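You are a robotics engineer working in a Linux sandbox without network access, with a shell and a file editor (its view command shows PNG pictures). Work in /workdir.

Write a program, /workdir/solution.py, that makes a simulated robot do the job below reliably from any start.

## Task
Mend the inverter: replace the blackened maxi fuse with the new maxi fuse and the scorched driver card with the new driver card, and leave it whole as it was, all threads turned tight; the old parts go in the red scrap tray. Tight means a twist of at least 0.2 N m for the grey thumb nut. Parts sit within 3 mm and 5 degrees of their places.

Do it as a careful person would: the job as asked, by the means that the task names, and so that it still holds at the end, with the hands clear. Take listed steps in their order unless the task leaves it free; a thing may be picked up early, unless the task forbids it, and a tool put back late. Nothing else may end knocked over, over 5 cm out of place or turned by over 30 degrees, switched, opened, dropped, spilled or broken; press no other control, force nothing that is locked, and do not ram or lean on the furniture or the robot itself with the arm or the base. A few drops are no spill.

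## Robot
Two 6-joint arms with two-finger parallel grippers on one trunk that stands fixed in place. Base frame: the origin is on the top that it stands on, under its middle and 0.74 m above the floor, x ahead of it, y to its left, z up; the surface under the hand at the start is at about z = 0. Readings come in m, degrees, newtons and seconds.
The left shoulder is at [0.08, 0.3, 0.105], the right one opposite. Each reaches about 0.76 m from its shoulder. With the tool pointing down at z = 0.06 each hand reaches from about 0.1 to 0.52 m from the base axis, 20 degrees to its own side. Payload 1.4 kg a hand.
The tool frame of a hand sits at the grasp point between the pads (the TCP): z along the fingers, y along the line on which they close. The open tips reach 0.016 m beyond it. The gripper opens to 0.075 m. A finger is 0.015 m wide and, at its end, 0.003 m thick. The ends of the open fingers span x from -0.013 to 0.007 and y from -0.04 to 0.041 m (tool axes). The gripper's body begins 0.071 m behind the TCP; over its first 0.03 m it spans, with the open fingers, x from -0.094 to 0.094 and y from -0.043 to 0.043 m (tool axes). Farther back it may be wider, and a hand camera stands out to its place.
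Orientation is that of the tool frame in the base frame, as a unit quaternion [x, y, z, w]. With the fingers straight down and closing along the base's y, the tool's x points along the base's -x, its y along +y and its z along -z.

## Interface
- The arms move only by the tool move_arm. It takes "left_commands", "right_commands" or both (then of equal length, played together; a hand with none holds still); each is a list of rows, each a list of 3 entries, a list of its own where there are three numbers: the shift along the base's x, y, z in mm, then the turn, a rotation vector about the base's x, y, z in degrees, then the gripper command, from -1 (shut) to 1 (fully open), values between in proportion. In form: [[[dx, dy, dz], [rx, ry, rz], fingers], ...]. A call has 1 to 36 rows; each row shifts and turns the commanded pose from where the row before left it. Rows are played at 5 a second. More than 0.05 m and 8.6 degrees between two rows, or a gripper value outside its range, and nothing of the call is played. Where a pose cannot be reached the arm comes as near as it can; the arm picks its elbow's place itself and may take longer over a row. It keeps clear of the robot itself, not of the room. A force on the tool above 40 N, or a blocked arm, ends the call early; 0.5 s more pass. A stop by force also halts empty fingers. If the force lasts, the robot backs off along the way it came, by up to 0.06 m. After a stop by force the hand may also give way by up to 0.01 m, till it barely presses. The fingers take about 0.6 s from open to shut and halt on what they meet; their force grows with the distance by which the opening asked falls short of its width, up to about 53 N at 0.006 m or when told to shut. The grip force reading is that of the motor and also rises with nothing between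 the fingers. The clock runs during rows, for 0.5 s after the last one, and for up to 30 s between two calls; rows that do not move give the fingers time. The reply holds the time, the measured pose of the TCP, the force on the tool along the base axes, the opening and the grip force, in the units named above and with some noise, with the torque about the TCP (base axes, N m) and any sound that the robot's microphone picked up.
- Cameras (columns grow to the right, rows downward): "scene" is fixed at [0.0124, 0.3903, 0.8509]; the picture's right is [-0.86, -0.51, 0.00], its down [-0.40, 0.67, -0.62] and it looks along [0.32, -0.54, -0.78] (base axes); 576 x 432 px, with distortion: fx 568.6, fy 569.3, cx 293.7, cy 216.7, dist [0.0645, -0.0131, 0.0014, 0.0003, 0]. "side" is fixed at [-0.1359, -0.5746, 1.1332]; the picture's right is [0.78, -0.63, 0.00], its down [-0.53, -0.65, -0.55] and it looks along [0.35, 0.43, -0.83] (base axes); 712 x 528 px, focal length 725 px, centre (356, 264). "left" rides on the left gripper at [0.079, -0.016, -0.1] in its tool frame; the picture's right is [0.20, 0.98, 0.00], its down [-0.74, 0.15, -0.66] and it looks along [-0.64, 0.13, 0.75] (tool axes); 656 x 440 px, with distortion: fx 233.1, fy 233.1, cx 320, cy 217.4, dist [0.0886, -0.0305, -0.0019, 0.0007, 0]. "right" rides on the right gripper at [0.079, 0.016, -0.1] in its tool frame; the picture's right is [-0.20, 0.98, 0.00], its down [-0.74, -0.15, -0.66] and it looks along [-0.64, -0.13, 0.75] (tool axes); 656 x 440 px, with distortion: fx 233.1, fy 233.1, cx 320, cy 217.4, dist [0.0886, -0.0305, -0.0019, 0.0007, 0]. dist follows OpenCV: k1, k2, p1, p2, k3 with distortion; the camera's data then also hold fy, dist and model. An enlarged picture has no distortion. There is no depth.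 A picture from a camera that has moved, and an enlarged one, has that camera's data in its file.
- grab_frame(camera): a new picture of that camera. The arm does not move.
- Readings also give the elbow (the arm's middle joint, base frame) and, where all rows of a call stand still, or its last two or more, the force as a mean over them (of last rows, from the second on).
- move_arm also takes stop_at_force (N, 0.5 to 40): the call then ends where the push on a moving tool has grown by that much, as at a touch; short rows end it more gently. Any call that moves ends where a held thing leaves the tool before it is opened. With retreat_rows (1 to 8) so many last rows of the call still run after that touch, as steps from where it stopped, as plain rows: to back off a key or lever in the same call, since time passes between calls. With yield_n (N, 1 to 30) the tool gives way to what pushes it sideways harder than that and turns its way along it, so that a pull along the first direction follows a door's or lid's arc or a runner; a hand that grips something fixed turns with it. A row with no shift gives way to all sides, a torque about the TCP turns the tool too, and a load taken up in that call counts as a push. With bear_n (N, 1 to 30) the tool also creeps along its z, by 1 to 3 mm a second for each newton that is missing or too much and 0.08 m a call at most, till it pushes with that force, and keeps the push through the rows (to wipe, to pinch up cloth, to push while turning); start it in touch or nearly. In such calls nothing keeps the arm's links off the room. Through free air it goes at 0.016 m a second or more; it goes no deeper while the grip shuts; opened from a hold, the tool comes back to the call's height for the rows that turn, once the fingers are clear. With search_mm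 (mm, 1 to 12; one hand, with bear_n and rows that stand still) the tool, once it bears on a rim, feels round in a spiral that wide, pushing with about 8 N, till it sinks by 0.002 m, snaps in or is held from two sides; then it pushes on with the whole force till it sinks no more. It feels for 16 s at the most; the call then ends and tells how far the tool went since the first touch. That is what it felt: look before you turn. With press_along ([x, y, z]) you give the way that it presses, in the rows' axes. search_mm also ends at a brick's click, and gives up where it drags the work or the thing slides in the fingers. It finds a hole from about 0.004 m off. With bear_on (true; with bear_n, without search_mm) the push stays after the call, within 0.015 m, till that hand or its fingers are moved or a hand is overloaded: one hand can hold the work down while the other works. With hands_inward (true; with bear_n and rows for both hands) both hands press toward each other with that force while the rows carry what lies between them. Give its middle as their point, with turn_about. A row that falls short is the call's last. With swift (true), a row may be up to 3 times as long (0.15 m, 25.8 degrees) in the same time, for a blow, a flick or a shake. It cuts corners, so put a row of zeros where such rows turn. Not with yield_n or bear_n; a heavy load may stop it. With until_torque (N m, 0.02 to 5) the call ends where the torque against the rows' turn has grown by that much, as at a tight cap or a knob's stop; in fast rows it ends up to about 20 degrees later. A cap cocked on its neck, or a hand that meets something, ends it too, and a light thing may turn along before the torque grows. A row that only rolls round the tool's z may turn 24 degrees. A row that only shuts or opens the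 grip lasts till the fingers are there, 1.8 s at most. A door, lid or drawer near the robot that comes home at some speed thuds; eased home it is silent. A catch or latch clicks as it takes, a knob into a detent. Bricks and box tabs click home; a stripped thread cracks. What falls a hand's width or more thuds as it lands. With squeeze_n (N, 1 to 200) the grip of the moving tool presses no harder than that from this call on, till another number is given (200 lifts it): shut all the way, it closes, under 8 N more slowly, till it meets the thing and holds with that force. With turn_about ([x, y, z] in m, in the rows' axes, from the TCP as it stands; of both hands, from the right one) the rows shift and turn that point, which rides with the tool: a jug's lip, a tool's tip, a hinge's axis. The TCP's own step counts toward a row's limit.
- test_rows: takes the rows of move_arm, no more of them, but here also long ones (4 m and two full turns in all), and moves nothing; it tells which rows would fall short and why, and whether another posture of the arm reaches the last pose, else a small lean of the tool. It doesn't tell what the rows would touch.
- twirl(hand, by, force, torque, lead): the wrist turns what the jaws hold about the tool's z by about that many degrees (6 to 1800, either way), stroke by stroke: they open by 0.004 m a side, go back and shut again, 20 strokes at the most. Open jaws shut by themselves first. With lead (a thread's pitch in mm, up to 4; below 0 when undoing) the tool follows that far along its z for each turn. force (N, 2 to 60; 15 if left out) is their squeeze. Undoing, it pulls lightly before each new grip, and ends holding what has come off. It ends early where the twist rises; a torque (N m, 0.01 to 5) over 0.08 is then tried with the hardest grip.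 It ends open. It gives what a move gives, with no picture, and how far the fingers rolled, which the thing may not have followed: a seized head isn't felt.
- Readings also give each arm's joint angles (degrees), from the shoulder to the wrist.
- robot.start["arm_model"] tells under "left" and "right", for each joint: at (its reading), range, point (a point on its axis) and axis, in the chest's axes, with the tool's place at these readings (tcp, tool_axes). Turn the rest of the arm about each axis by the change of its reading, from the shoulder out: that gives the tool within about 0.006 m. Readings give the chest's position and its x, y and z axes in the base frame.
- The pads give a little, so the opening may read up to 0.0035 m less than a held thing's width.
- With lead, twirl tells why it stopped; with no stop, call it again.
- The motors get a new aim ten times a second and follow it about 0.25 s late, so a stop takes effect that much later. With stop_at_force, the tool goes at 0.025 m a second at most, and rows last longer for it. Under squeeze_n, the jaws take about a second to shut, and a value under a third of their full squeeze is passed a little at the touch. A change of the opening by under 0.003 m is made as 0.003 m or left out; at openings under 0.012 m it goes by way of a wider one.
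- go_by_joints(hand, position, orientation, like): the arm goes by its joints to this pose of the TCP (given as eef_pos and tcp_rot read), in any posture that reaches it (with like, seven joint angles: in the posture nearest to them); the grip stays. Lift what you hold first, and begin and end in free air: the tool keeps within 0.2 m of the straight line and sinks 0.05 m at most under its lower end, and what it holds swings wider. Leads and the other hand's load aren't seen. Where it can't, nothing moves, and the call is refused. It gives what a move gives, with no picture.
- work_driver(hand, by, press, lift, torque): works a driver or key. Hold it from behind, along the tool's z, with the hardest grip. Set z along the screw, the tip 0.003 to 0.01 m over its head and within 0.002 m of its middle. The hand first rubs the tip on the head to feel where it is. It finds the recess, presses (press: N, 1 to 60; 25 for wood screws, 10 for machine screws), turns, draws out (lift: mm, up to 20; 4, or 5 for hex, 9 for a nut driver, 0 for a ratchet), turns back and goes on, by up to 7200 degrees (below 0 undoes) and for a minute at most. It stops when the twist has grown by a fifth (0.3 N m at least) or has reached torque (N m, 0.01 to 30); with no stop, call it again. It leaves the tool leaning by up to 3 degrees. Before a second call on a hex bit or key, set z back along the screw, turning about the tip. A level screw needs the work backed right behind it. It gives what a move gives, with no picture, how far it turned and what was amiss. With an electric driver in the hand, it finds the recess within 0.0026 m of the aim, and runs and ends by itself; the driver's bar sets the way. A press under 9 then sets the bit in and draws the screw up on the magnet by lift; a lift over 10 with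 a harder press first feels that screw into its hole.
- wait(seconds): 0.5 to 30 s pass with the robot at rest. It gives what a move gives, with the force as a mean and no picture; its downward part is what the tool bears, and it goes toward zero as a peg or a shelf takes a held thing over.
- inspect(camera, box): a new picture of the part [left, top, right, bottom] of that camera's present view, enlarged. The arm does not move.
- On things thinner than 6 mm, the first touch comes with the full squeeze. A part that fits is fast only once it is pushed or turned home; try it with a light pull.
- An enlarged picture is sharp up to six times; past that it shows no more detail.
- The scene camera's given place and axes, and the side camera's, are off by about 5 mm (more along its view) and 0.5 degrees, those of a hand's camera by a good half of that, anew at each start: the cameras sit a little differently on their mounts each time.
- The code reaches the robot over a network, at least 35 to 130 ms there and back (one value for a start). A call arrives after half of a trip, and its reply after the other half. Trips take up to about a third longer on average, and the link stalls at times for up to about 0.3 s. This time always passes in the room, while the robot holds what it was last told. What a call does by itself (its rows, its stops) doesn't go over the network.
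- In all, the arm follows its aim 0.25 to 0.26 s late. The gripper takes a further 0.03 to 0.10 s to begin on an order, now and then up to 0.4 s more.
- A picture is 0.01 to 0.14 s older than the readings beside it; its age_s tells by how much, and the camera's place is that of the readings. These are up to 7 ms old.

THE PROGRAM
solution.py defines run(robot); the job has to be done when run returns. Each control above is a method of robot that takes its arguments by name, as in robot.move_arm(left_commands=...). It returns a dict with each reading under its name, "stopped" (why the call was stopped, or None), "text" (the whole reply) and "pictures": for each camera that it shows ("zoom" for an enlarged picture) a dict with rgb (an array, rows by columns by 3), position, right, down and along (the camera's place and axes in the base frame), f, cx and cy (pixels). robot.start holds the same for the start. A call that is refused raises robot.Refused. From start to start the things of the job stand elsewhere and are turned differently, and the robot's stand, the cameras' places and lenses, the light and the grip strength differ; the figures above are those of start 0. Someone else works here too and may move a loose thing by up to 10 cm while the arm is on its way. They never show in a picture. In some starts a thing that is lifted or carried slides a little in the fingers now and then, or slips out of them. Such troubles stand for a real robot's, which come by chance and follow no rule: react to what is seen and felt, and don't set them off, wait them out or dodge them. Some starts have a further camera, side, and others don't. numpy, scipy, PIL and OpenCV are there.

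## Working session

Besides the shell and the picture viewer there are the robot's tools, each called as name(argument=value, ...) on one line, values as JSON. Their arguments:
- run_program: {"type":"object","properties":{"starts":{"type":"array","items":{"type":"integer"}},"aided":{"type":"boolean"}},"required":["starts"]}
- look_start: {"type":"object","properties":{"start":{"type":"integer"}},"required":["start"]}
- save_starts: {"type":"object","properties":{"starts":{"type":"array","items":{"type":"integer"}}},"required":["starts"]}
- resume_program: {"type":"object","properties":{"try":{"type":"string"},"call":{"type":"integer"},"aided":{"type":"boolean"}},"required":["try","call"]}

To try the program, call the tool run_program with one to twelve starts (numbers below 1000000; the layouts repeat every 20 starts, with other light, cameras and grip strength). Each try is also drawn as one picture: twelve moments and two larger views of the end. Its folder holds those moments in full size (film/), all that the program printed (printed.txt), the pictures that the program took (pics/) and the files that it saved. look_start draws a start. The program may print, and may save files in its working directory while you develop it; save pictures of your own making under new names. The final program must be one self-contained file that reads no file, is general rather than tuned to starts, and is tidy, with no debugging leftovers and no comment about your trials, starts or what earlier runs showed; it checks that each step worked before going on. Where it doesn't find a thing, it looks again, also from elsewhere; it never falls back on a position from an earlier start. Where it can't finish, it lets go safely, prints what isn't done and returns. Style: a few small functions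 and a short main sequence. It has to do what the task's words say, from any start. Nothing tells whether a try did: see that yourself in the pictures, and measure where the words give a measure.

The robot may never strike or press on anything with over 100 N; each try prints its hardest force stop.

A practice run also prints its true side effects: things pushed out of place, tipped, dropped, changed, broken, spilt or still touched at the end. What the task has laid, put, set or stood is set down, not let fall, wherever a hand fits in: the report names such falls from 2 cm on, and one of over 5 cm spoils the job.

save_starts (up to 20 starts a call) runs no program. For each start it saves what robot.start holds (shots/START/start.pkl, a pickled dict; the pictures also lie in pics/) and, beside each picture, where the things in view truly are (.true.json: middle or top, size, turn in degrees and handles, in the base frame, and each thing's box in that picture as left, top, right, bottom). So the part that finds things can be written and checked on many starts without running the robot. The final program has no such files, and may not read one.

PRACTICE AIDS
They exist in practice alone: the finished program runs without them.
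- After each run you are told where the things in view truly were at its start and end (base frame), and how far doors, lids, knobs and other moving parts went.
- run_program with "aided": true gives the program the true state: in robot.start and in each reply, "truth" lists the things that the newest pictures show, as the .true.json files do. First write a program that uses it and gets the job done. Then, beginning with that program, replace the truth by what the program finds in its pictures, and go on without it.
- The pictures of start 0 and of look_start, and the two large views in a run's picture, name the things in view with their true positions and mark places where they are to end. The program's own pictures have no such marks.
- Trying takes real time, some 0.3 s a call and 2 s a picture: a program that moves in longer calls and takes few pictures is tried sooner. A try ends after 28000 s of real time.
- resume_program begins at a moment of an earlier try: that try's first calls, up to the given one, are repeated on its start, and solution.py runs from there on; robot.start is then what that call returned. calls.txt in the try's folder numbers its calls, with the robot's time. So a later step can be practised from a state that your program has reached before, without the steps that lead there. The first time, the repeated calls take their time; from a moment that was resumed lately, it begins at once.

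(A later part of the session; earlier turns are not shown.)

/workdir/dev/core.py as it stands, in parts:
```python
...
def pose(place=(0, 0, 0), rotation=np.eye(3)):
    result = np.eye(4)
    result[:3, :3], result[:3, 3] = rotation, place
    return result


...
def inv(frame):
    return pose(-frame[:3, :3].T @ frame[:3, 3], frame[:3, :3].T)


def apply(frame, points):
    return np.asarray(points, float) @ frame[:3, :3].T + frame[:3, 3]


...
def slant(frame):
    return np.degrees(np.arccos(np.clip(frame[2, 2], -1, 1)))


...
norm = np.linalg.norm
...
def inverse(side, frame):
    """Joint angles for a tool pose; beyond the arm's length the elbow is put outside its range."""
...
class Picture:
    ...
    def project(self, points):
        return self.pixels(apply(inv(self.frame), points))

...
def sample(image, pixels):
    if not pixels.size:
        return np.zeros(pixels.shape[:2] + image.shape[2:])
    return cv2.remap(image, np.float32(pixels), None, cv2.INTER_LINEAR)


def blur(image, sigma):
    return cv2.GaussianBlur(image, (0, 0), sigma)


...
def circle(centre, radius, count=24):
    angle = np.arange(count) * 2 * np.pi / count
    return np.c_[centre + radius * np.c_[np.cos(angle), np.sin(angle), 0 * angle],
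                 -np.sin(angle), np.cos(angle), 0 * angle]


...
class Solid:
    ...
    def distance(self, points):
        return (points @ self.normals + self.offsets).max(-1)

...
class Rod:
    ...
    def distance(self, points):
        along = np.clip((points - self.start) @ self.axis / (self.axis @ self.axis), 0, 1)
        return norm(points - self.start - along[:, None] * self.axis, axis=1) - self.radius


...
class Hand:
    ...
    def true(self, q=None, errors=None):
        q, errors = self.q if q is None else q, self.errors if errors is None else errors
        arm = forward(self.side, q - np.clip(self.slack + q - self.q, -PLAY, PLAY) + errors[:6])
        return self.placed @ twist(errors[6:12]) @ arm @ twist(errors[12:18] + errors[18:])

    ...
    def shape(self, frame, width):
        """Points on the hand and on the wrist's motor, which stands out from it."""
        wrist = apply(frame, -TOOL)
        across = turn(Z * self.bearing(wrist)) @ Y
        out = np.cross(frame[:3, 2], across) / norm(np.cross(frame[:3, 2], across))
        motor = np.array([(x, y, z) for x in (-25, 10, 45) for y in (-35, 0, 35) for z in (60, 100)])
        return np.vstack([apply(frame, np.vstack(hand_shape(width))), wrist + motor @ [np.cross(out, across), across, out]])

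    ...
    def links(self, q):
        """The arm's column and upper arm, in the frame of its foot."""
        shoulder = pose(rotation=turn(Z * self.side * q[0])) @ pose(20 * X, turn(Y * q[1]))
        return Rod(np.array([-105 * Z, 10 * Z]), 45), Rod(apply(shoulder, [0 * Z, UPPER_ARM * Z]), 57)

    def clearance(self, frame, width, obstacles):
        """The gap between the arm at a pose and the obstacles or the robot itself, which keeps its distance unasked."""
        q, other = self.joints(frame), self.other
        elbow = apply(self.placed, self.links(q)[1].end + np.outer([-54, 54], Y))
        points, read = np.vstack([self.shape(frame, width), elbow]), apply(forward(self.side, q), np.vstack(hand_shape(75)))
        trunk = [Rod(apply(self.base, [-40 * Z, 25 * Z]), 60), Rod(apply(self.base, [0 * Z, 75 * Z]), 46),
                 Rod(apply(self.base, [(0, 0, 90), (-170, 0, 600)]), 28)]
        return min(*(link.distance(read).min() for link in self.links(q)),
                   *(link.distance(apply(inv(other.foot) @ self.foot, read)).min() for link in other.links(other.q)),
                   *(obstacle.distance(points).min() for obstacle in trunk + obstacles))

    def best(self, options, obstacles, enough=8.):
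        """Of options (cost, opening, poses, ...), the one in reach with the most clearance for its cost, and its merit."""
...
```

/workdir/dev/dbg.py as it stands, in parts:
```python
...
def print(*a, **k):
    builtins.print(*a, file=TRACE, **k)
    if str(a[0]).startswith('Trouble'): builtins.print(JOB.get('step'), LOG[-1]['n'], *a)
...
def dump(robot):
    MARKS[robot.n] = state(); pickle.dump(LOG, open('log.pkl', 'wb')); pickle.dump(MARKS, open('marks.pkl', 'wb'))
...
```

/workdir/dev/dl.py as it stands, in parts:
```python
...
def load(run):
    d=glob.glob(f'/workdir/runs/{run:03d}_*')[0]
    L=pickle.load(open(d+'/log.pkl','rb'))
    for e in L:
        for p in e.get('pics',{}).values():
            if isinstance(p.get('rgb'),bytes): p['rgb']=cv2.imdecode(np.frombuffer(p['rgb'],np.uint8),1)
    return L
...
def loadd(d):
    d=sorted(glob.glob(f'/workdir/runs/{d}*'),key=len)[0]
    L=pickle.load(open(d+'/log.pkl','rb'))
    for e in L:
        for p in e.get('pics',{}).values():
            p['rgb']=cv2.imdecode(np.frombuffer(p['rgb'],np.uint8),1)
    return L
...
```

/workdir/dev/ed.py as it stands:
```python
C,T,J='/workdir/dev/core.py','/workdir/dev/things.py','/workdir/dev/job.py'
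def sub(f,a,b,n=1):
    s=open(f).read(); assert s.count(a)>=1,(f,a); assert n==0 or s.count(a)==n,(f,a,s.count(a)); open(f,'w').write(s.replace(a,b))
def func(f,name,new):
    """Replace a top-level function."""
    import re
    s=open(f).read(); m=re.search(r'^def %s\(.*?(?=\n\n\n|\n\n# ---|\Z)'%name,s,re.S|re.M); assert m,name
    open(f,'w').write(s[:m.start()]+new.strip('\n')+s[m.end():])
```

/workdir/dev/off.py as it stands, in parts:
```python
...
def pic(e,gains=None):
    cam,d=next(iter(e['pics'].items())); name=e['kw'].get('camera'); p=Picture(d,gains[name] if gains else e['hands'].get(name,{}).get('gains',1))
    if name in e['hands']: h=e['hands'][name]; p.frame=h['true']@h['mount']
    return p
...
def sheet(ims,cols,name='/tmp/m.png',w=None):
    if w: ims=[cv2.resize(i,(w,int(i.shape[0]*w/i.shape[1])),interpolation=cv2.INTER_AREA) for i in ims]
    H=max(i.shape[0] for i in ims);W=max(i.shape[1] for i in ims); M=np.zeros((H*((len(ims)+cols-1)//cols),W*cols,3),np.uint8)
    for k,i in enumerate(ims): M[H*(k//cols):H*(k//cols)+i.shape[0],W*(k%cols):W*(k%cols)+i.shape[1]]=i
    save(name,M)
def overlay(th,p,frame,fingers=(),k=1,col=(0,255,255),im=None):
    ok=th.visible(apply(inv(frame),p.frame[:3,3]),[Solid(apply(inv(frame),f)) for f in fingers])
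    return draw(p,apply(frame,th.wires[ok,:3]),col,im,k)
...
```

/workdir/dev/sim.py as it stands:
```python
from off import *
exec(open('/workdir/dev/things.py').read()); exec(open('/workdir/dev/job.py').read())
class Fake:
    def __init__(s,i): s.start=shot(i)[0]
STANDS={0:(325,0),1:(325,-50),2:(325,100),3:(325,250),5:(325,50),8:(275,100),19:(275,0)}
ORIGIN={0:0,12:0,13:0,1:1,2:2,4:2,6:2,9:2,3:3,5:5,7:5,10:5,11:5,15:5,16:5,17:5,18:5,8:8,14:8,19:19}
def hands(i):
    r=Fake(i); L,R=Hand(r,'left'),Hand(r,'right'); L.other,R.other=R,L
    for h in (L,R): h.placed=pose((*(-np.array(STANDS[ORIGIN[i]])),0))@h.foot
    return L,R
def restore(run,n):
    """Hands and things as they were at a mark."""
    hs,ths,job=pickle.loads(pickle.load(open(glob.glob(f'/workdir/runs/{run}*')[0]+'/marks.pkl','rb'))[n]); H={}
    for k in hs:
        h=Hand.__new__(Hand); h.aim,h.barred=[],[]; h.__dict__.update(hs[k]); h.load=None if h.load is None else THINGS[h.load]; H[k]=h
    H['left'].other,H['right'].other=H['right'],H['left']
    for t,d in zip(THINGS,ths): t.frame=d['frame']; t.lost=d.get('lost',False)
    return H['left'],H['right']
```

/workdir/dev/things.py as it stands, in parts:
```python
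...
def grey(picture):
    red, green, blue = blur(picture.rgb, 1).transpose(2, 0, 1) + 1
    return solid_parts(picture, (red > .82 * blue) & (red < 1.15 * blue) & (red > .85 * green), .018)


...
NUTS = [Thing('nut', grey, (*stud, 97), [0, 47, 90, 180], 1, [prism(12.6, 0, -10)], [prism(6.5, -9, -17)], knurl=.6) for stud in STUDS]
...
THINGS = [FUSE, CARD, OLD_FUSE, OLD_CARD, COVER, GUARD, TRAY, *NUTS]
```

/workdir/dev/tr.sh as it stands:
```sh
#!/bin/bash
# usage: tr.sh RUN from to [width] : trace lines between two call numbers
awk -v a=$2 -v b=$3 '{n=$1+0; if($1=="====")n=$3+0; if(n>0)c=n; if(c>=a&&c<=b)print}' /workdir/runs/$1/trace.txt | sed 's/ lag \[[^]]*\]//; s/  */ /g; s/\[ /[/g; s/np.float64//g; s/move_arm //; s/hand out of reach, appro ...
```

```bash
cd /workdir && dev/tr.sh 034_start8 850 875 190 | head -30; echo ......; dev/tr.sh 034_start8 1045 1075 210 | head -40; echo ......; dev/tr.sh 034_start19 825 850 210 | head -40
```

```text
851 glide l p[-11.3 -37.2 135.8] e[1.8 -1.1 -2.2][-0.5 -0.5 0.1] F [-5.8 2.7 -2.1] w 74.9 0.1
SKIP 8
==== mark 851 step 9 fit the new fuse t=1169
852 travel l p[-33.5 284.2 151.3] e[-0.2 -0.8 1.3][0.3 -0.2 0.2] F [4. 0.4 3.2] w 74.9 0.1
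chose gap 4.4 cost 2.0 43.2 yaw -257 pitch 0 [-124. -151.7 22.4] ((28.8),)
854 travel r p[-123.4 -151.8 52.4] e[0.6 -0.1 0. ][-0.1 0.2 -0.1] F [-2. 0.5 3.1] w 43.0 0.0
855 fix r 107 [2.1 -1.1 0.5 0.2 -0. 0. ]
856 seen new fuse 0.89 [-122.4 -172.2 9.5 63.8 -77.3 91.9] change [-2.1 -0.4 -1.2] [-2.3 -5.2 -3.7]
857 glide r p[-126.7 -151.5 40.3] e[-1.2 0.5 1.1][-0.2 -0.1 0.4] F [1.3 0.6 3.9] w 43.0 0.0
858 settle True r p[-125.4 -152.3 38.8] e[0.1 -0.4 -0.4][-0.5 -0. 0. ] F [-1.4 -2.6 0.6] w 43.0 0.1
859 glide r p[-126.2 -152.8 23.8] e[-0.7 -0.8 2.6][-0.3 0.2 -0. ] F [-0.9 0.5 5. ] w 43.0 0.0
860 jaws 0 r p[-124.6 -151.6 23.4] F [0.1 2.4 4.9] w 28.6 57.1
861 glide r p[-125.7 -156.9 48.4] e[-1.2 -5.3 -4.9][-1.3 0.4 -0.2] F [-1.4 -0.1 -3.3] w 28.6 57.0
chose gap 3.3 cost -3.9 46.6 yaw -211 pitch 4 [-21.3 -284.9 29.5] 
862 !! stopped in row 6 (right hand): the held thing left the tool; the commanded pose is now the measured one
Trouble: the new fuse has slipped from the fingers.
866 jaws 14 r p[-126.6 -158.5 133.4] F [-0.1 0.4 -0.3] w 13.9 0.0
chose gap 20.0 cost 3.4 75 yaw 9 pitch 0 [-126.2 -169.1 78. ] 
868 travel r p[-127.2 -168.8 78.6] e[-1. 0.3 0.6][-0.4 0.1 0.1] F [1.3 0.2 2.5] w 74.9 0.1
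869 fix r 119 [-0.3 -0. 0.8 -0.1 -0.2 0.2]
870 seen new fuse 0.81 [-104.7 -163.6 12.5 81.7 -59.6 81.8] change [18.3 15.7 15.2] [81.7 -59.6 81.8]
chose gap 20.0 cost 3.5 75 yaw 7 pitch 0 [-107.9 -153.3 82.5] 
873 travel r p[-107.9 -153.1 82.8] e[0. 0.2 0.3][-0.2 0.2 0.1] F [0.5 -0.3 1.9] w 74.9 0.1
874 fix r 133 [-0.1 -0.2 0. -0. -0.1 -0. ]
875 seen new fuse 0.86 [-104.9 -163.6 12.7 80.4 -59.6 82.4] change [-0.1 -0. 10.7] [80.4 -59.6 82.4]
chose gap 6.0 cost 2.0 43.2 yaw -253 pitch 0 [-110.9 -144. 24.8] ((28.8),)
......
1045 travel r p[21.6 -204.8 137.2] e[-0.2 -0.7 -0.8][-0.1 0. 0.2] F [-4.9 -3.3 -4.2] w 11.0 57.5
1046 fix r 190 [-0.8 -0.2 -0.3 -0.2 -0.1 0.1]
1047 seen tray 0.94 [20.2 -203.3 33.1 0.1 -0.7 -37.7] change [-1.5 0.7 0.6] [-1.7 -1.1 0.1]
chose gap 8.0 cost 11.8 29.0 yaw 61 pitch 30 [3.8 -194.1 50. ] 
1050 travel r p[3.2 -195.8 64.9] e[-0.6 -1.7 -1. ][-0.5 0.1 -0.2] F [0.4 0.1 3.5] w 11.0 57.6
1051 fix r 130 [-0.3 0.3 0.5 -0.3 -0.2 0.1]
1052 seen old card 0.74 [6.2 -190.6 65.1 0.7 27.8 -27.4] change [0.2 -0.1 0.7] [0.3 1.1 -0.5]
1052 settle True r p[3.1 -195.2 64.8] e[-0.3 -1.3 -0.5][0. 1.4 -0.7] F [0.4 0.1 3.5] w 11.0 57.6
1053 glide r p[1.4 -194.2 50.4] e[-2. -0.3 4. ][-0. 1.3 -0.2] F [0.5 -2. 6.3] w 11.0 57.2
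1054 jaws 29 r p[1.5 -194.2 50.5] F [-0.6 -0.5 -0.1] w 29.0 0.0
1055 glide r p[4.7 -192.6 134.8] e[3.1 1.6 -3.2][0.3 -0.9 0. ] F [-0.9 0.6 -2.1] w 29.0 0.0
chose gap 20.0 cost 5.5 75 yaw 0 pitch 0 [20.3 -203.3 138. ] 
1056 travel r p[19.4 -203.6 137.3] e[-0.9 -0.3 -0.7][-0.2 0.2 0.3] F [-6.3 -4.3 -3.9] w 74.6 0.2
1057 fix r 195 [-0.4 0.1 -0.3 0. 0.1 0. ]
1058 covered 1904 r p[19.8 -203.5 137.6] F [-6.3 -4.3 -3.9] w 74.6 0.2
==== mark 1058 step 11 fit the new card t=1440
chose gap 6.0 cost 2.3 64.0 yaw 46 pitch 15 [-267.8 -247. 19.5] ((49.6),)
1060 travel r p[-266.1 -247.5 49.1] e[1.7 -0.5 -0.3][-0.1 -0.2 -0.2] F [1.4 0.8 2.7] w 63.6 0.1
1061 fix r 76 [0.6 -0. 0.7 -0.1 0.1 -0.1]
1062 seen new card 0.72 [-273.3 -251.1 10.8 31.9 -75.3 38.4] change [-1.2 0.3 3. ] [0.4 -0.5 0.1]
1063 !! right OOR: row 1 (row 1: the arm would meet the robot's body; short by 0.008 m and 1.0 degrees)
Trouble: the right arm was stopped on its way.
1067 glide r p[-267.5 -243.6 135.2] e[-1.2 3.2 -2.8][0.2 -0. 0.2] F [2.7 -2.1 -3.6] w 63.6 0.2
chose gap 20.0 cost 3.2 75 yaw 6 pitch 0 [-262.4 -239.8 74.9] 
1069 travel r p[-263. -241.1 75.2] e[-0.6 -1.3 0.3][-0.6 -0.2 0.1] F [0.2 0.3 2.6] w 74.6 0.1
1070 fix r 32 [-0. 0.6 0.3 -0.1 0.1 -0. ]
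1071 seen new card 0.71 [-270.8 -251. 7.8 31.7 -75.1 38.6] change [2.4 0.1 16. ] [31.7 -75.1 38.6]
1073 travel r p[-19.5 -439.6 146.8] e[-5.1 0.4 -3.2][-0.3 1. -0.2] F [-4.3 1.3 -3.7] w 74.6 0.0
chose gap 6.0 cost 0.0 64.0 yaw -134 pitch 35 [-261.7 -241.5 18.2] ((49.6),)
1075 travel l p[-261.7 -241.4 49.5] e[0. 0.1 1.4][0. 0.1 0.1] F [0. 0. 2.8] w 64.3 0.1
......
825 glide r p[32.3 -168.3 49.3] e[-0.4 -2.5 2.6][-0.3 0.1 0.2] F [-0.3 -0.3 2.9] w 11.3 53.9
826 jaws 29 r p[33.2 -167.5 47.9] F [0.3 -1. 2.7] w 29.3 0.1
827 glide r p[36.7 -164.5 137.3] e[3.5 3. -0.7][0.2 -0.3 0.1] F [0.6 1. -2.9] w 29.3 0.1
chose gap 20.0 cost 5.7 75 yaw 6 pitch 0 [64.1 -171.5 138. ] 
828 travel r p[65.1 -173. 139.8] e[0.9 -1.5 1.8][0.1 -0.3 0. ] F [-5.3 -2.2 -2.9] w 75.1 0.0
829 fix r 174 [0.6 -0.2 -0.7 -0. -0.1 0. ]
830 covered 1762 r p[64.5 -173.2 140.4] F [-5.3 -2.2 -2.9] w 75.1 0.0
==== mark 830 step 11 fit the new card t=1282
831 travel r p[-60.3 -441.2 149. ] e[-0.6 -1.2 -1. ][-0. 0.6 -0. ] F [3.4 -1.9 3.3] w 75.1 0.2
chose gap 4.0 cost 2.5 64.0 yaw -33 pitch 26 [-129.7 -220.7 23.5] ((49.6),)
832 !! the left forearm leant on something, up to 6 N
833 travel l p[-129. -219.7 57.7] e[0.7 1. 4.2][-0.4 -0.1 0. ] F [-2.6 11.5 -1.9] w 64.4 0.1
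834 fix l 99 [0.7 1.5 1.9 -0.3 0.2 -0. ]
835 seen new card 0.80 [-135.4 -217.9 10.1 -17.6 -93.4 -29.3] change [-2.6 1.8 -0.5] [-1.5 1.1 2.7]
836 glide l p[-134.1 -217.8 41.1] e[-1.5 1.7 0.1][-0. 0.2 -0.1] F [0.9 -2.9 2.7] w 64.4 0.0
840 !! left OOR: row 1 (row 1: the arm would meet the other arm; short by 0.003 m and 1.0 degrees)
Trouble: the left arm was stopped on its way.
844 glide l p[-132. -220.2 137.7] e[0.9 -3.5 -0.3][-1.1 0.1 -0. ] F [-1.3 9.9 -4.5] w 64.4 0.0
845 travel l p[-6.4 291.8 155.8] e[3. -1.8 5.8][-0.3 -1.2 0.1] F [3.3 -2.4 2.5] w 64.4 0.0
chose gap 20.0 cost 7.0 75 yaw -19 pitch 3 [-121.5 -225.9 158. ] 
846 travel r p[-121.7 -226.5 159. ] e[-0.2 -0.6 1. ][0.5 -0.6 0.2] F [1.4 -1.8 2.4] w 75.1 0.0
847 fix r 233 [2.3 -1.1 0.4 -0. 0.1 0.3]
848 seen new card 0.70 [-134.6 -217.6 9.9 -18.3 -93.3 -29.2] change [0.7 0.2 16.6] [-18.3 -93.3 -29.2]
849 travel r p[-60.2 -439.6 147.5] e[-0.5 0.4 -2.5][0.2 0.5 -0. ] F [-1.9 3.7 -3.8] w 75.1 0.1
chose gap 6.0 cost 6.3 23 yaw 40 pitch -15 [-120.8 -207.9 24.8] (9,)
```

```bash
cd /workdir && export PYTHONPATH=$PYTHONPATH:/workdir/dev && grep -h "leant\|OOR\|REFUSED" runs/03[2-4]_*/trace.txt /dev/null | wc -l; grep "leant\|OOR\|REFUSED" runs/03[3-4]_*/trace.txt | sed 's#runs/##; s#/trace.txt##' | cut -c1-170; python3 - <<'EOF'
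from sim import *
np.set_printoptions(precision=0,suppress=True,linewidth=200)
L=loadd('034_start19')
for e in L:
    if e['n'] in (832,833,836,840):
        print(e['n'],e['call'])
        for h in ('left','right'): print('  ',h,np.array(e[h+'_joint angles']),'elbow',1000*np.array(e[h+'_elbow']),'tcp',1000*np.array(e[h+'_eef_pos']))
ims=[pic(e).rgb.clip(0,255).astype(np.uint8) for e in L if e['n'] in (834,835)]
print(len(ims))
EOF
ls runs/034_start19/film | head -20; grep -n "^83[0-9]\|^84[0-2]" runs/034_start19/calls.txt | cut -c1-150 | head
```

```text
7
033_start63:492 !! move_arm the right forearm leant on something, up to 30 N | stopped in row 9 (right hand): the arm was blocked (forearm on something outside); the comm
033_start63:493 !! go_by_joints the right forearm leant on something, up to 18 N
033_start63:496 !! move_arm the right forearm leant on something, up to 8 N
033_start63:497 !! move_arm the right forearm leant on something, up to 13 N
033_start63:498 !! move_arm the right forearm leant on something, up to 27 N
033_start63:499 !! move_arm the right forearm leant on something, up to 29 N
034_start19:832 !! move_arm the left forearm leant on something, up to 6 N
832 move_arm
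   left [ 83.  45.   0.  39.  71. 107.  50.] elbow [ 86.  95. 292.] tcp [ 143. -214.  147.]
   right [-45. -17.   0. 112.  71.  90.  -9.] elbow [  20. -261.  358.] tcp [ 204. -453.  152.]
833 move_arm
   left [ 82.  52.   0.  44.  67. 108.  50.] elbow [ 91.  75. 269.] tcp [ 149. -215.   66.]
   right [-45. -17.   0. 112.  71.  90.  -9.] elbow [  20. -261.  358.] tcp [ 204. -453.  152.]
836 move_arm
   left [ 83.  52.   0.  47.  65. 108.  54.] elbow [ 87.  75. 269.] tcp [ 140. -215.   52.]
   right [-45. -17.   0. 112.  71.  90.  -9.] elbow [  20. -261.  358.] tcp [ 204. -453.  152.]
840 move_arm
   left [ 83.  52.   0.  47.  65. 108.  54.] elbow [ 88.  74. 268.] tcp [ 141. -214.   48.]
   right [-45. -17.   0. 112.  71.  90.  -9.] elbow [  20. -261.  358.] tcp [ 203. -453.  152.]
2
00_0s.png
01_65s.png
02_149s.png
03_293s.png
04_553s.png
05_736s.png
06_910s.png
07_1246s.png
08_1704s.png
09_2021s.png
10_2166s.png
11_2422s.png
830:830 1282.7 s inspect
831:831 1286.9 s move_arm
832:832 1292.8 s move_arm
833:833 1295.0 s move_arm
834:834 1295.1 s grab_frame
835:835 1295.3 s inspect
836:836 1297.2 s move_arm
837:837 1298.5 s move_arm
838:838 1299.8 s move_arm
839:839 1301.0 s move_arm
```

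```bash
cd /workdir && export PYTHONPATH=$PYTHONPATH:/workdir/dev && cat > /tmp/arms.py <<'EOF'
from sim import *
np.set_printoptions(precision=0,suppress=True,linewidth=200)
Lh,Rh=hands(0)
for h in (Lh,Rh): h.placed=h.foot
for d in sorted(glob.glob('/workdir/runs/03[34]_*')):
    L=pickle.load(open(d+'/log.pkl','rb')); best=[]
    for e in L:
        if e['call']!='move_arm': continue
        for h in (Lh,Rh): h.q=inverse(h.side,inv(h.foot)@pose(1000*np.array(e[h.name+'_eef_pos']),Rotation.from_quat(e[h.name+'_tcp_rot']).as_matrix()))
        for h in (Lh,Rh):
            if h.name+'_commands' not in e['kw']: continue
            pts=apply(inv(h.other.foot),h.shape(h.true(),75)); k=h.other.links(h.other.q)
            m=min(l.distance(pts[-18:]).min() for l in k); g=min(l.distance(pts[:-18]).min() for l in k)
            best.append((min(m,g),m,g,e['n'],h.name[0],'leant' in e['text'],'other arm' in e['text']))
    best.sort(); print(d[-11:],[(int(b[1]),int(b[2]),*b[3:]) for b in best[:3] if b[0]<40])
EOF
python3 /tmp/arms.py | cut -c1-200
```

```text
033_start41 []
033_start45 []
033_start47 []
033_start54 []
033_start56 []
033_start57 []
033_start58 []
033_start59 [(0, -13, 654, 'l', False, False), (3, -10, 657, 'l', False, False), (4, -10, 656, 'l', False, False)]
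033_start60 []
033_start62 []
033_start63 []
033_start64 []
/034_start0 []
/034_start1 []
034_start12 []
034_start14 []
034_start17 []
034_start19 [(-8, 6, 840, 'l', False, True), (-8, 4, 836, 'l', False, False), (-7, 6, 839, 'l', False, False)]
/034_start2 []
/034_start3 []
/034_start4 []
/034_start5 []
/034_start7 []
/034_start8 [(30, 20, 1085, 'l', False, False), (35, 28, 1074, 'l', False, False), (34, 35, 1084, 'l', False, False)]
```

```bash
cd /workdir && export PYTHONPATH=$PYTHONPATH:/workdir/dev && python3 - <<'EOF'
from ed import *
sub(C, "*(link.distance(apply(inv(other.foot) @ self.foot, read)).min() for link in other.links(other.q)),", "*(link.distance(apply(inv(other.placed), points)).min() for link in other.links(other.q)),")
EOF
cat > /tmp/nutset.py <<'EOF'
# collect close looks at loose nuts, with their true places
from sim import *
import bisect
out=[]
for d in sorted(glob.glob('/workdir/runs/034_*')):
    run=d.split('/')[-1]; L=pickle.load(open(d+'/log.pkl','rb')); M=pickle.load(open(d+'/marks.pkl','rb')); o=pickle.loads(M[max(M)])[2]['origin']; ks=sorted(M); keep=[]
    for e in L:
        if 'seen' not in e or not 7<=e['seen'][0]<11 or np.ndim(e['seen'][4])==2 or not e.get('truth'): continue
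        near=e['seen'][4]; ts=[(1000*np.array(t.get('centre',t.get('top')))-o,t.get('tilt'),t['yaw']) for t in e['truth'] if 'thumb nut' in t['name']]
        if not ts: continue
        c,tilt,yaw=min(ts,key=lambda t:norm((t[0]-near)[:2]))
        out.append(dict(run=run,n=e['n'],near=near,c=c,tilt=tilt,yaw=yaw,all=ts,score=e['seen'][3],frame=e['seen'][1],e={k:e[k] for k in ('pics','hands','kw','seen','n','call')},mark=M[ks[bisect.bisect(ks,e['n'])-1]]))
pickle.dump(out,open('/tmp/nutset.pkl','wb'))
np.set_printoptions(precision=0,suppress=True,linewidth=200)
print(len(out))
for k,x in enumerate(out):
    if norm((x['c']-x['near'])[:2])<30 and not (norm(abs(x['c'][:2])-(51,86))<3): print(k,x['run'][9:],x['n'],'near',x['near'],'true',x['c'],x['tilt'],'score %.2f'%x['score'],'found',apply(x['frame'],NUTS[0].middle),'%.0f'%slant(x['frame']))
EOF
python3 /tmp/nutset.py | cut -c1-150 | head -90
```

```text
382
0 0 129 near [-40.  48.  92.] true [-32.  47.  88.] 180 score 0.60 found [ 7. 30. 93.] 43
3 0 150 near [-45.  42.  21.] true [-32.  47.  88.] 180 score 0.13 found [-47.  45.  21.] 89
9 0 186 near [-60.  41.  20.] true [-32.  47.  88.] 180 score 0.14 found [-44.  48.  21.] 89
19 1 282 near [82. 44. 20.] true [76. 52. 17.] 180 score 0.94 found [119.  87.  13.] 180
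35 1 1100 near [161. 121.  20.] true [160. 121.  17.] 0 score 0.95 found [161. 121.  20.] 1
36 1 1110 near [149. 127.  20.] true [160. 121.  17.] 0 score 0.96 found [161. 121.  20.] 0
37 12 206 near [144.  53.  20.] true [139.  56.  17.] 0 score 0.95 found [140.  56.  20.] 1
38 12 1375 near [115. -86.  20.] true [115. -96.  19.] 46 score 0.95 found [115. -97.  21.] 47
40 12 1405 near [159. -98.  20.] true [160. -94.  17.] 180 score 0.96 found [150. -57.  20.] 1
84 14 1302 near [116.  31.  20.] true [118.  30.  17.] 0 score 0.92 found [119.  30.  21.] 50
129 17 398 near [177. -48.  20.] true [176. -42.  17.] 180 score 0.28 found [178. -41.  20.] 3
130 17 403 near [178. -41.  20.] true [176. -42.  17.] 180 score 0.21 found [177. -41.  20.] 3
131 17 408 near [185. -23.  20.] true [176. -42.  17.] 180 score 0.19 found [242. -34.  13.] 50
142 17 515 near [177. -47.  20.] true [176. -42.  17.] 180 score 0.27 found [178. -41.  20.] 3
143 17 520 near [178. -41.  20.] true [176. -42.  17.] 180 score 0.23 found [178. -41.  20.] 3
144 17 525 near [186. -22.  20.] true [176. -42.  17.] 180 score 0.32 found [244. -39.   5.] 177
156 17 1421 near [174. -26.  20.] true [176. -42.  17.] 180 score 0.46 found [220. -41.  18.] 94
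159 17 1442 near [176. -50.  20.] true [176. -42.  17.] 180 score 0.28 found [177. -44.  13.] 178
160 17 1447 near [177. -44.  13.] true [176. -42.  17.] 180 score 0.26 found [178. -41.  20.] 2
173 17 1553 near [176. -39.  13.] true [176. -42.  17.] 180 score 0.25 found [178. -41.  20.] 3
174 17 1559 near [181. -30.  20.] true [176. -42.  17.] 180 score 0.23 found [178. -41.  20.] 3
176 17 1575 near [177. -50.  20.] true [176. -42.  17.] 180 score 0.70 found [124. -48.  21.] 91
190 17 1687 near [175. -26.  20.] true [176. -42.  17.] 180 score 0.21 found [178. -38.  21.] 88
192 17 1703 near [177. -50.  20.] true [176. -42.  17.] 180 score 0.70 found [125. -46.  21.] 89
200 19 268 near [-16. -61.  92.] true [-10. -63.  88.] 180 score 0.25 found [  6. -19.  93.] 48
214 19 378 near [-18. -62.  92.] true [-10. -63.  88.] 180 score 0.24 found [  5. -21.  93.] 49
226 19 1204 near [-19. -61.  92.] true [ -9. -63.  88.] 180 score 0.25 found [  6. -20.  93.] 49
234 19 1287 near [-17. -61.  92.] true [ -9. -63.  88.] 180 score 0.28 found [  6. -18.  93.] 49
242 19 1373 near [-18. -62.  92.] true [ -9. -63.  88.] 180 score 0.43 found [  6. -29.  93.] 49
254 2 288 near [118. -38.  20.] true [115. -41.  17.] 180 score 0.96 found [152. -27.  20.] 2
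262 2 978 near [146. 155.  20.] true [146. 158.  17.] 0 score 0.94 found [147. 159.  20.] 1
263 3 397 near [ 114. -110.   20.] true [ 123. -111.   17.] 180 score 0.26 found [ 124. -109.   20.] 1
264 3 402 near [ 124. -109.   20.] true [ 123. -111.   17.] 180 score 0.24 found [ 124. -108.   20.] 2
275 3 483 near [ 114. -109.   20.] true [ 123. -111.   17.] 180 score 0.26 found [ 124. -109.   20.] 2
276 3 488 near [ 124. -109.   20.] true [ 123. -111.   17.] 180 score 0.23 found [ 124. -108.   20.] 2
290 3 1668 near [ 128. -111.   20.] true [ 123. -111.   17.] 180 score 0.22 found [ 125. -108.   21.] 43
299 3 1746 near [ 118. -110.   21.] true [ 123. -111.   17.] 180 score 0.26 found [ 123. -111.   20.] 2
304 3 1764 near [ 125. -106.   20.] true [ 123. -111.   17.] 180 score 0.24 found [ 123. -108.   20.] 2
312 3 1840 near [ 118. -110.   21.] true [ 123. -111.   17.] 180 score 0.28 found [ 123. -111.   20.] 2
317 3 1858 near [ 125. -106.   20.] true [ 123. -111.   17.] 180 score 0.23 found [ 123. -111.   20.] 1
325 4 466 near [108. -48.  20.] true [110. -49.  17.] 0 score 0.95 found [110. -48.  20.] 1
326 4 1573 near [151. -28.  20.] true [152. -30.  17.] 0 score 0.95 found [152. -30.  20.] 1
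327 5 126 near [84. 86. 20.] true [87. 86. 17.] 0 score 0.77 found [51. 87. 93.] 47
340 5 228 near [84. 86. 20.] true [87. 86. 17.] 0 score 0.76 found [51. 87. 93.] 47
352 5 1625 near [84. 86. 20.] true [87. 86. 17.] 0 score 0.83 found [87. 87. 20.] 3
353 5 1635 near [87. 87. 20.] true [87. 86. 17.] 0 score 0.70 found [87. 87. 20.] 3
354 5 1656 near [ 5. 86. 20.] true [ 5. 85. 88.] 0 score 0.96 found [ 5. 86. 93.] 1
355 5 1659 near [ 5. 86. 93.] true [ 5. 85. 88.] 0 score 0.92 found [ 4. 86. 94.] 46
356 5 1688 near [116.  30.  20.] true [113.  29.  19.] 45 score 0.74 found [115.  27.  20.] 3
357 5 1698 near [115.  27.  20.] true [113.  29.  19.] 45 score 0.71 found [115.  27.  20.] 3
358 5 1710 near [115.  27.  20.] true [113.  29.  19.] 45 score 0.73 found [115.  27.  20.] 4
359 5 1720 near [115.  27.  20.] true [113.  29.  19.] 45 score 0.75 found [115.  27.  20.] 3
360 5 1730 near [115.  27.  20.] true [113.  29.  19.] 45 score 0.72 found [115.  27.  20.] 3
361 7 128 near [15. 87. 20.] true [18. 89. 88.] 0 score 0.96 found [19. 90. 92.] 1
362 7 131 near [19. 90. 92.] true [18. 89. 88.] 0 score 0.91 found [17. 90. 93.] 47
363 7 146 near [10. 98. 20.] true [24. 82. 88.] 0 score 0.89 found [25. 83. 92.] 1
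364 7 149 near [25. 83. 92.] true [24. 82. 88.] 0 score 0.67 found [24. 83. 92.] 1
365 7 1230 near [117.  84.  20.] true [115.  84.  17.] 0 score 0.95 found [116.  84.  20.] 2
372 8 264 near [122. 109.  20.] true [121. 109.  17.] 0 score 0.67 found [116.  83.  20.] 4
379 8 339 near [122. 109.  20.] true [121. 109.  17.] 0 score 0.68 found [117.  83.  21.] 47
380 8 1405 near [108. 126.  21.] true [108. 124.  19.] 45 score 0.96 found [107. 126.  21.] 47
381 8 1427 near [107. 125.  20.] true [106. 126.  19.] 45 score 0.96 found [105. 128.  21.] 46
```

```bash
cd /workdir && export PYTHONPATH=$PYTHONPATH:/workdir/dev && cat > /tmp/nv.py <<'EOF'
from sim import *
D=pickle.load(open('/tmp/nutset.pkl','rb')); ims=[]
for k in map(int,sys.argv[1:]):
    x=D[k]; p=pic(x['e']); p.frame=x['e']['seen'][2]; im=p.rgb.clip(0,255).astype(np.uint8); m=grey(p)
    cs=cv2.findContours(m,cv2.RETR_LIST,cv2.CHAIN_APPROX_NONE)[0]; im=np.ascontiguousarray(im); cv2.drawContours(im,cs,-1,(255,0,255),1)
    im=overlay(NUTS[0],p,x['frame'],im=im); cv2.putText(im,f"{k} t{x['tilt']} {x['score']:.2f} f{slant(x['frame']):.0f}",(5,30),0,1,(255,255,0),2); ims.append(im)
sheet(ims,4,w=390)
EOF
python3 /tmp/nv.py 0 19 38 40 84 129 159 200 254 263 327 355 356 362 372 381
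```

```text
Traceback (most recent call last):
  File "/tmp/nv.py", line 4, in <module>
    x=D[k]; p=pic(x['e']); p.frame=x['e']['seen'][2]; im=p.rgb.clip(0,255).astype(np.uint8); m=grey(p)
              ~~~^^^^^^^^
  File "/workdir/dev/off.py", line 12, in pic
    cam,d=next(iter(e['pics'].items())); name=e['kw'].get('camera'); p=Picture(d,gains[name] if gains else e['hands'].get(name,{}).get('gains',1))
                                                                       ~~~~~~~^^^^^^^^^^^^^^^^^^^^^^^^^^^^^^^^^^^^^^^^^^^^^^^^^^^^^^^^^^^^^^^^^^^^
  File "/workdir/dev/core.py", line 117, in __init__
    self.rgb = np.float32(data['rgb'] * gains)
                          ~~~~~~~~~~~~^~~~~~~
numpy._core._exceptions._UFuncNoLoopError: ufunc 'multiply' did not contain a loop with signature matching types (dtype('S307419'), dtype('float64')) -> None
```

View /tmp/m.png

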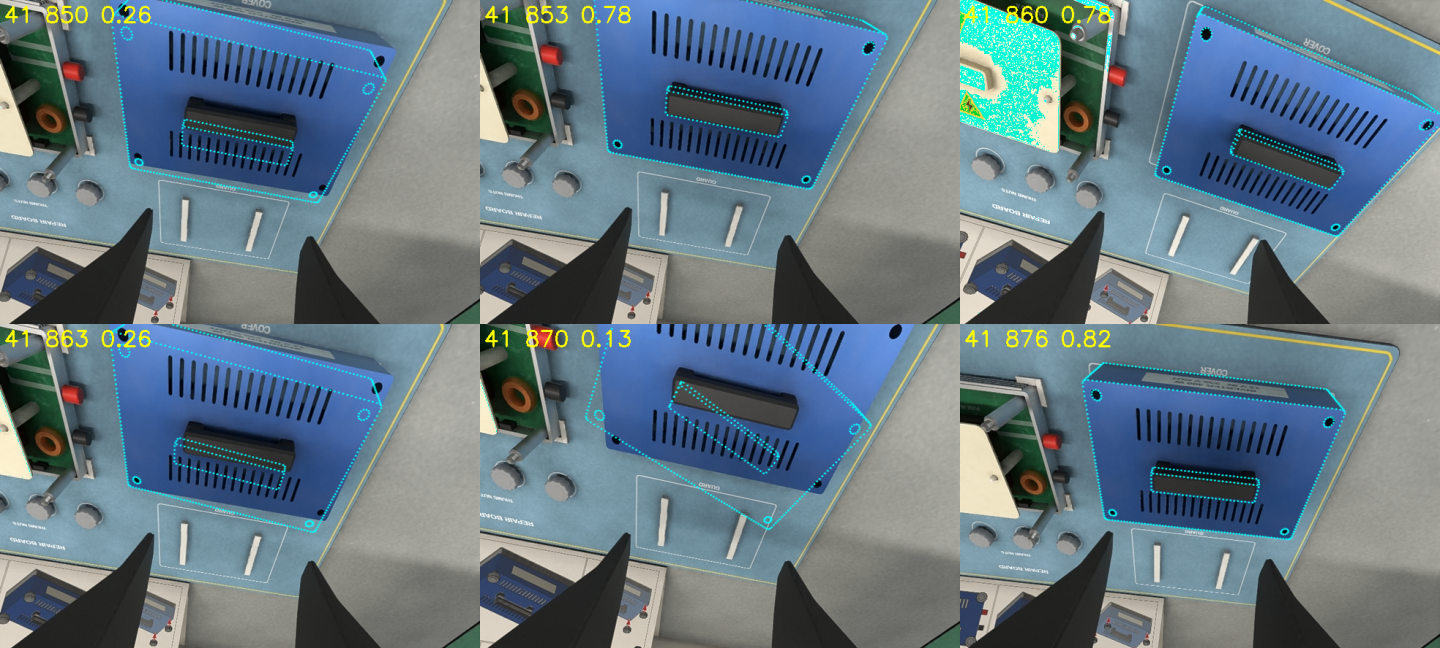

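```bash
cd /workdir && export PYTHONPATH=$PYTHONPATH:/workdir/dev && cat > dev/ns.py <<'EOF'
from sim import *
def dec(e):
    for d in e['pics'].values():
        if isinstance(d['rgb'],bytes): d['rgb']=cv2.imdecode(np.frombuffer(d['rgb'],np.uint8),1)
    return e
def case(x):
    p=pic(dec(x['e'])); p.frame=x['e']['seen'][2]
    hs,ths,job=pickle.loads(x['mark'])
    for t,d in zip(THINGS,ths): t.frame=d['frame']; t.lost=d.get('lost',False)
    return p
EOF
sed -i 's/from sim import/from ns import/; s/p=pic(x\[.e.\]); p.frame=x\[.e.\]\[.seen.\]\[2\];/p=case(x);/' /tmp/nv.py && python3 /tmp/nv.py 0 19 38 40 84 129 159 200 254 263 327 355 356 362 372 381
```

```text
(no output)
```

View /tmp/m.png

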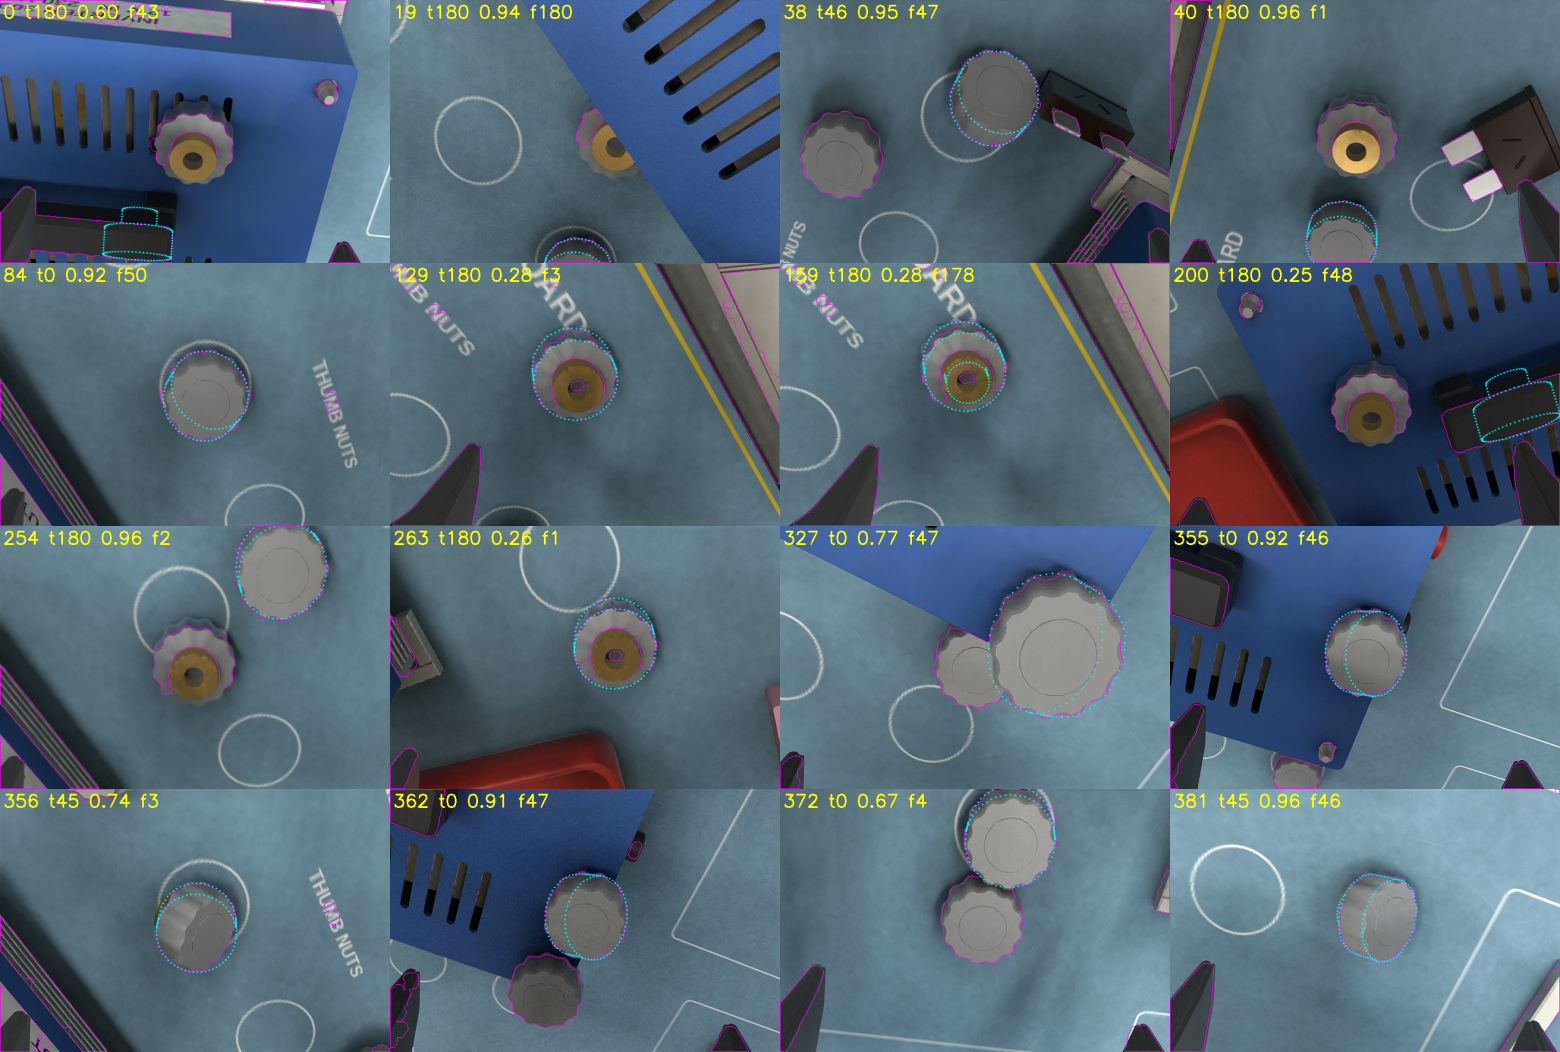

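```bash
cd /workdir && export PYTHONPATH=$PYTHONPATH:/workdir/dev && cat > /tmp/ring.py <<'EOF'
from ns import *
np.set_printoptions(precision=1,suppress=True,linewidth=220)
D=pickle.load(open('/tmp/nutset.pkl','rb')); N=NUTS[0]
def groove(p):
    g=np.log(blur(p.rgb.sum(2),.8)+30); return blur(g,2.5)-g
sh=np.array([(a,b) for a in np.arange(-10,10.1,.5) for b in np.arange(-10,10.1,.5)])
for k in (35,37,262,325,326,354,361,365,352):
    x=D[k]; p=case(x); G=groove(p); f=x['frame']; out=[]
    for r in np.arange(6,9,.25):
        px=p.project(apply(f,circle((0,0,0),r,32)[:,:3])); v=sample(G,px+sh[:,None]); s=np.percentile(v,30,axis=1); out.append(1000*s.max())
    print(k,'px/mm %.1f'%(p.focal[0]/apply(inv(p.frame),f[:3,3])[2]),np.array(out))
for k in (0,40,129,200,254,263):
    x=D[k]; p=case(x); c=x['c']+(0,0,8.5); px=p.project(circle(c,5,8)[:,:3]); hsv=cv2.cvtColor(blur(p.rgb,1),cv2.COLOR_RGB2HSV); print(k,np.median(sample(hsv,px[None])[0],0)*(1,100,1))
EOF
python3 /tmp/ring.py
```

```text
35 px/mm 5.4 [ 6.4  0.4  5.1  2.2  2.8 11.9  3.1  2.7  3.9  0.6  1.8  5.5]
37 px/mm 5.4 [ 0.3  0.4  0.8 -1.1 -1.  11.4 16.4 -0.7 -0.5  0.9  0.6  0.4]
262 px/mm 5.5 [ 0.1  0.1  0.4 -0.7 -0.3 11.8 11.9 -0.7 -0.1 -0.6  0.   0.1]
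325 px/mm 5.4 [ 0.7  1.4  0.5 -0.7 -1.7 22.  21.5 -0.4 -0.8 -0.3  0.1  1. ]
326 px/mm 5.4 [ 1.5  0.4  0.1  0.7 -0.4  6.  20.1  1.3 -0.9 -0.7  1.2 -0.2]
354 px/mm 7.1 [ 0.   0.5  0.   0.   0.  16.   2.4  0.   0.   0.   0.   0. ]
361 px/mm 6.9 [0. 0. 0. 0. 0. 0. 0. 0. 0. 0. 0. 0.]
365 px/mm 5.4 [ 1.   0.4 -0.1 -1.   1.2 19.2 23.6  1.4 -1.4  1.8  2.4  0.6]
352 px/mm 5.4 [-0.2 -0.3 -1.  -1.3 -0.8 32.3 35.8 -1.7 -1.3 -0.5 -0.8 -0.5]
0 [ 40.2  55.3 134.4]
40 [ 39.   53.8 198. ]
129 [39.  58.9 95.5]
200 [38.8 59.1 92.8]
254 [ 38.7  58.  113.1]
263 [ 39.1  59.3 103.1]
```

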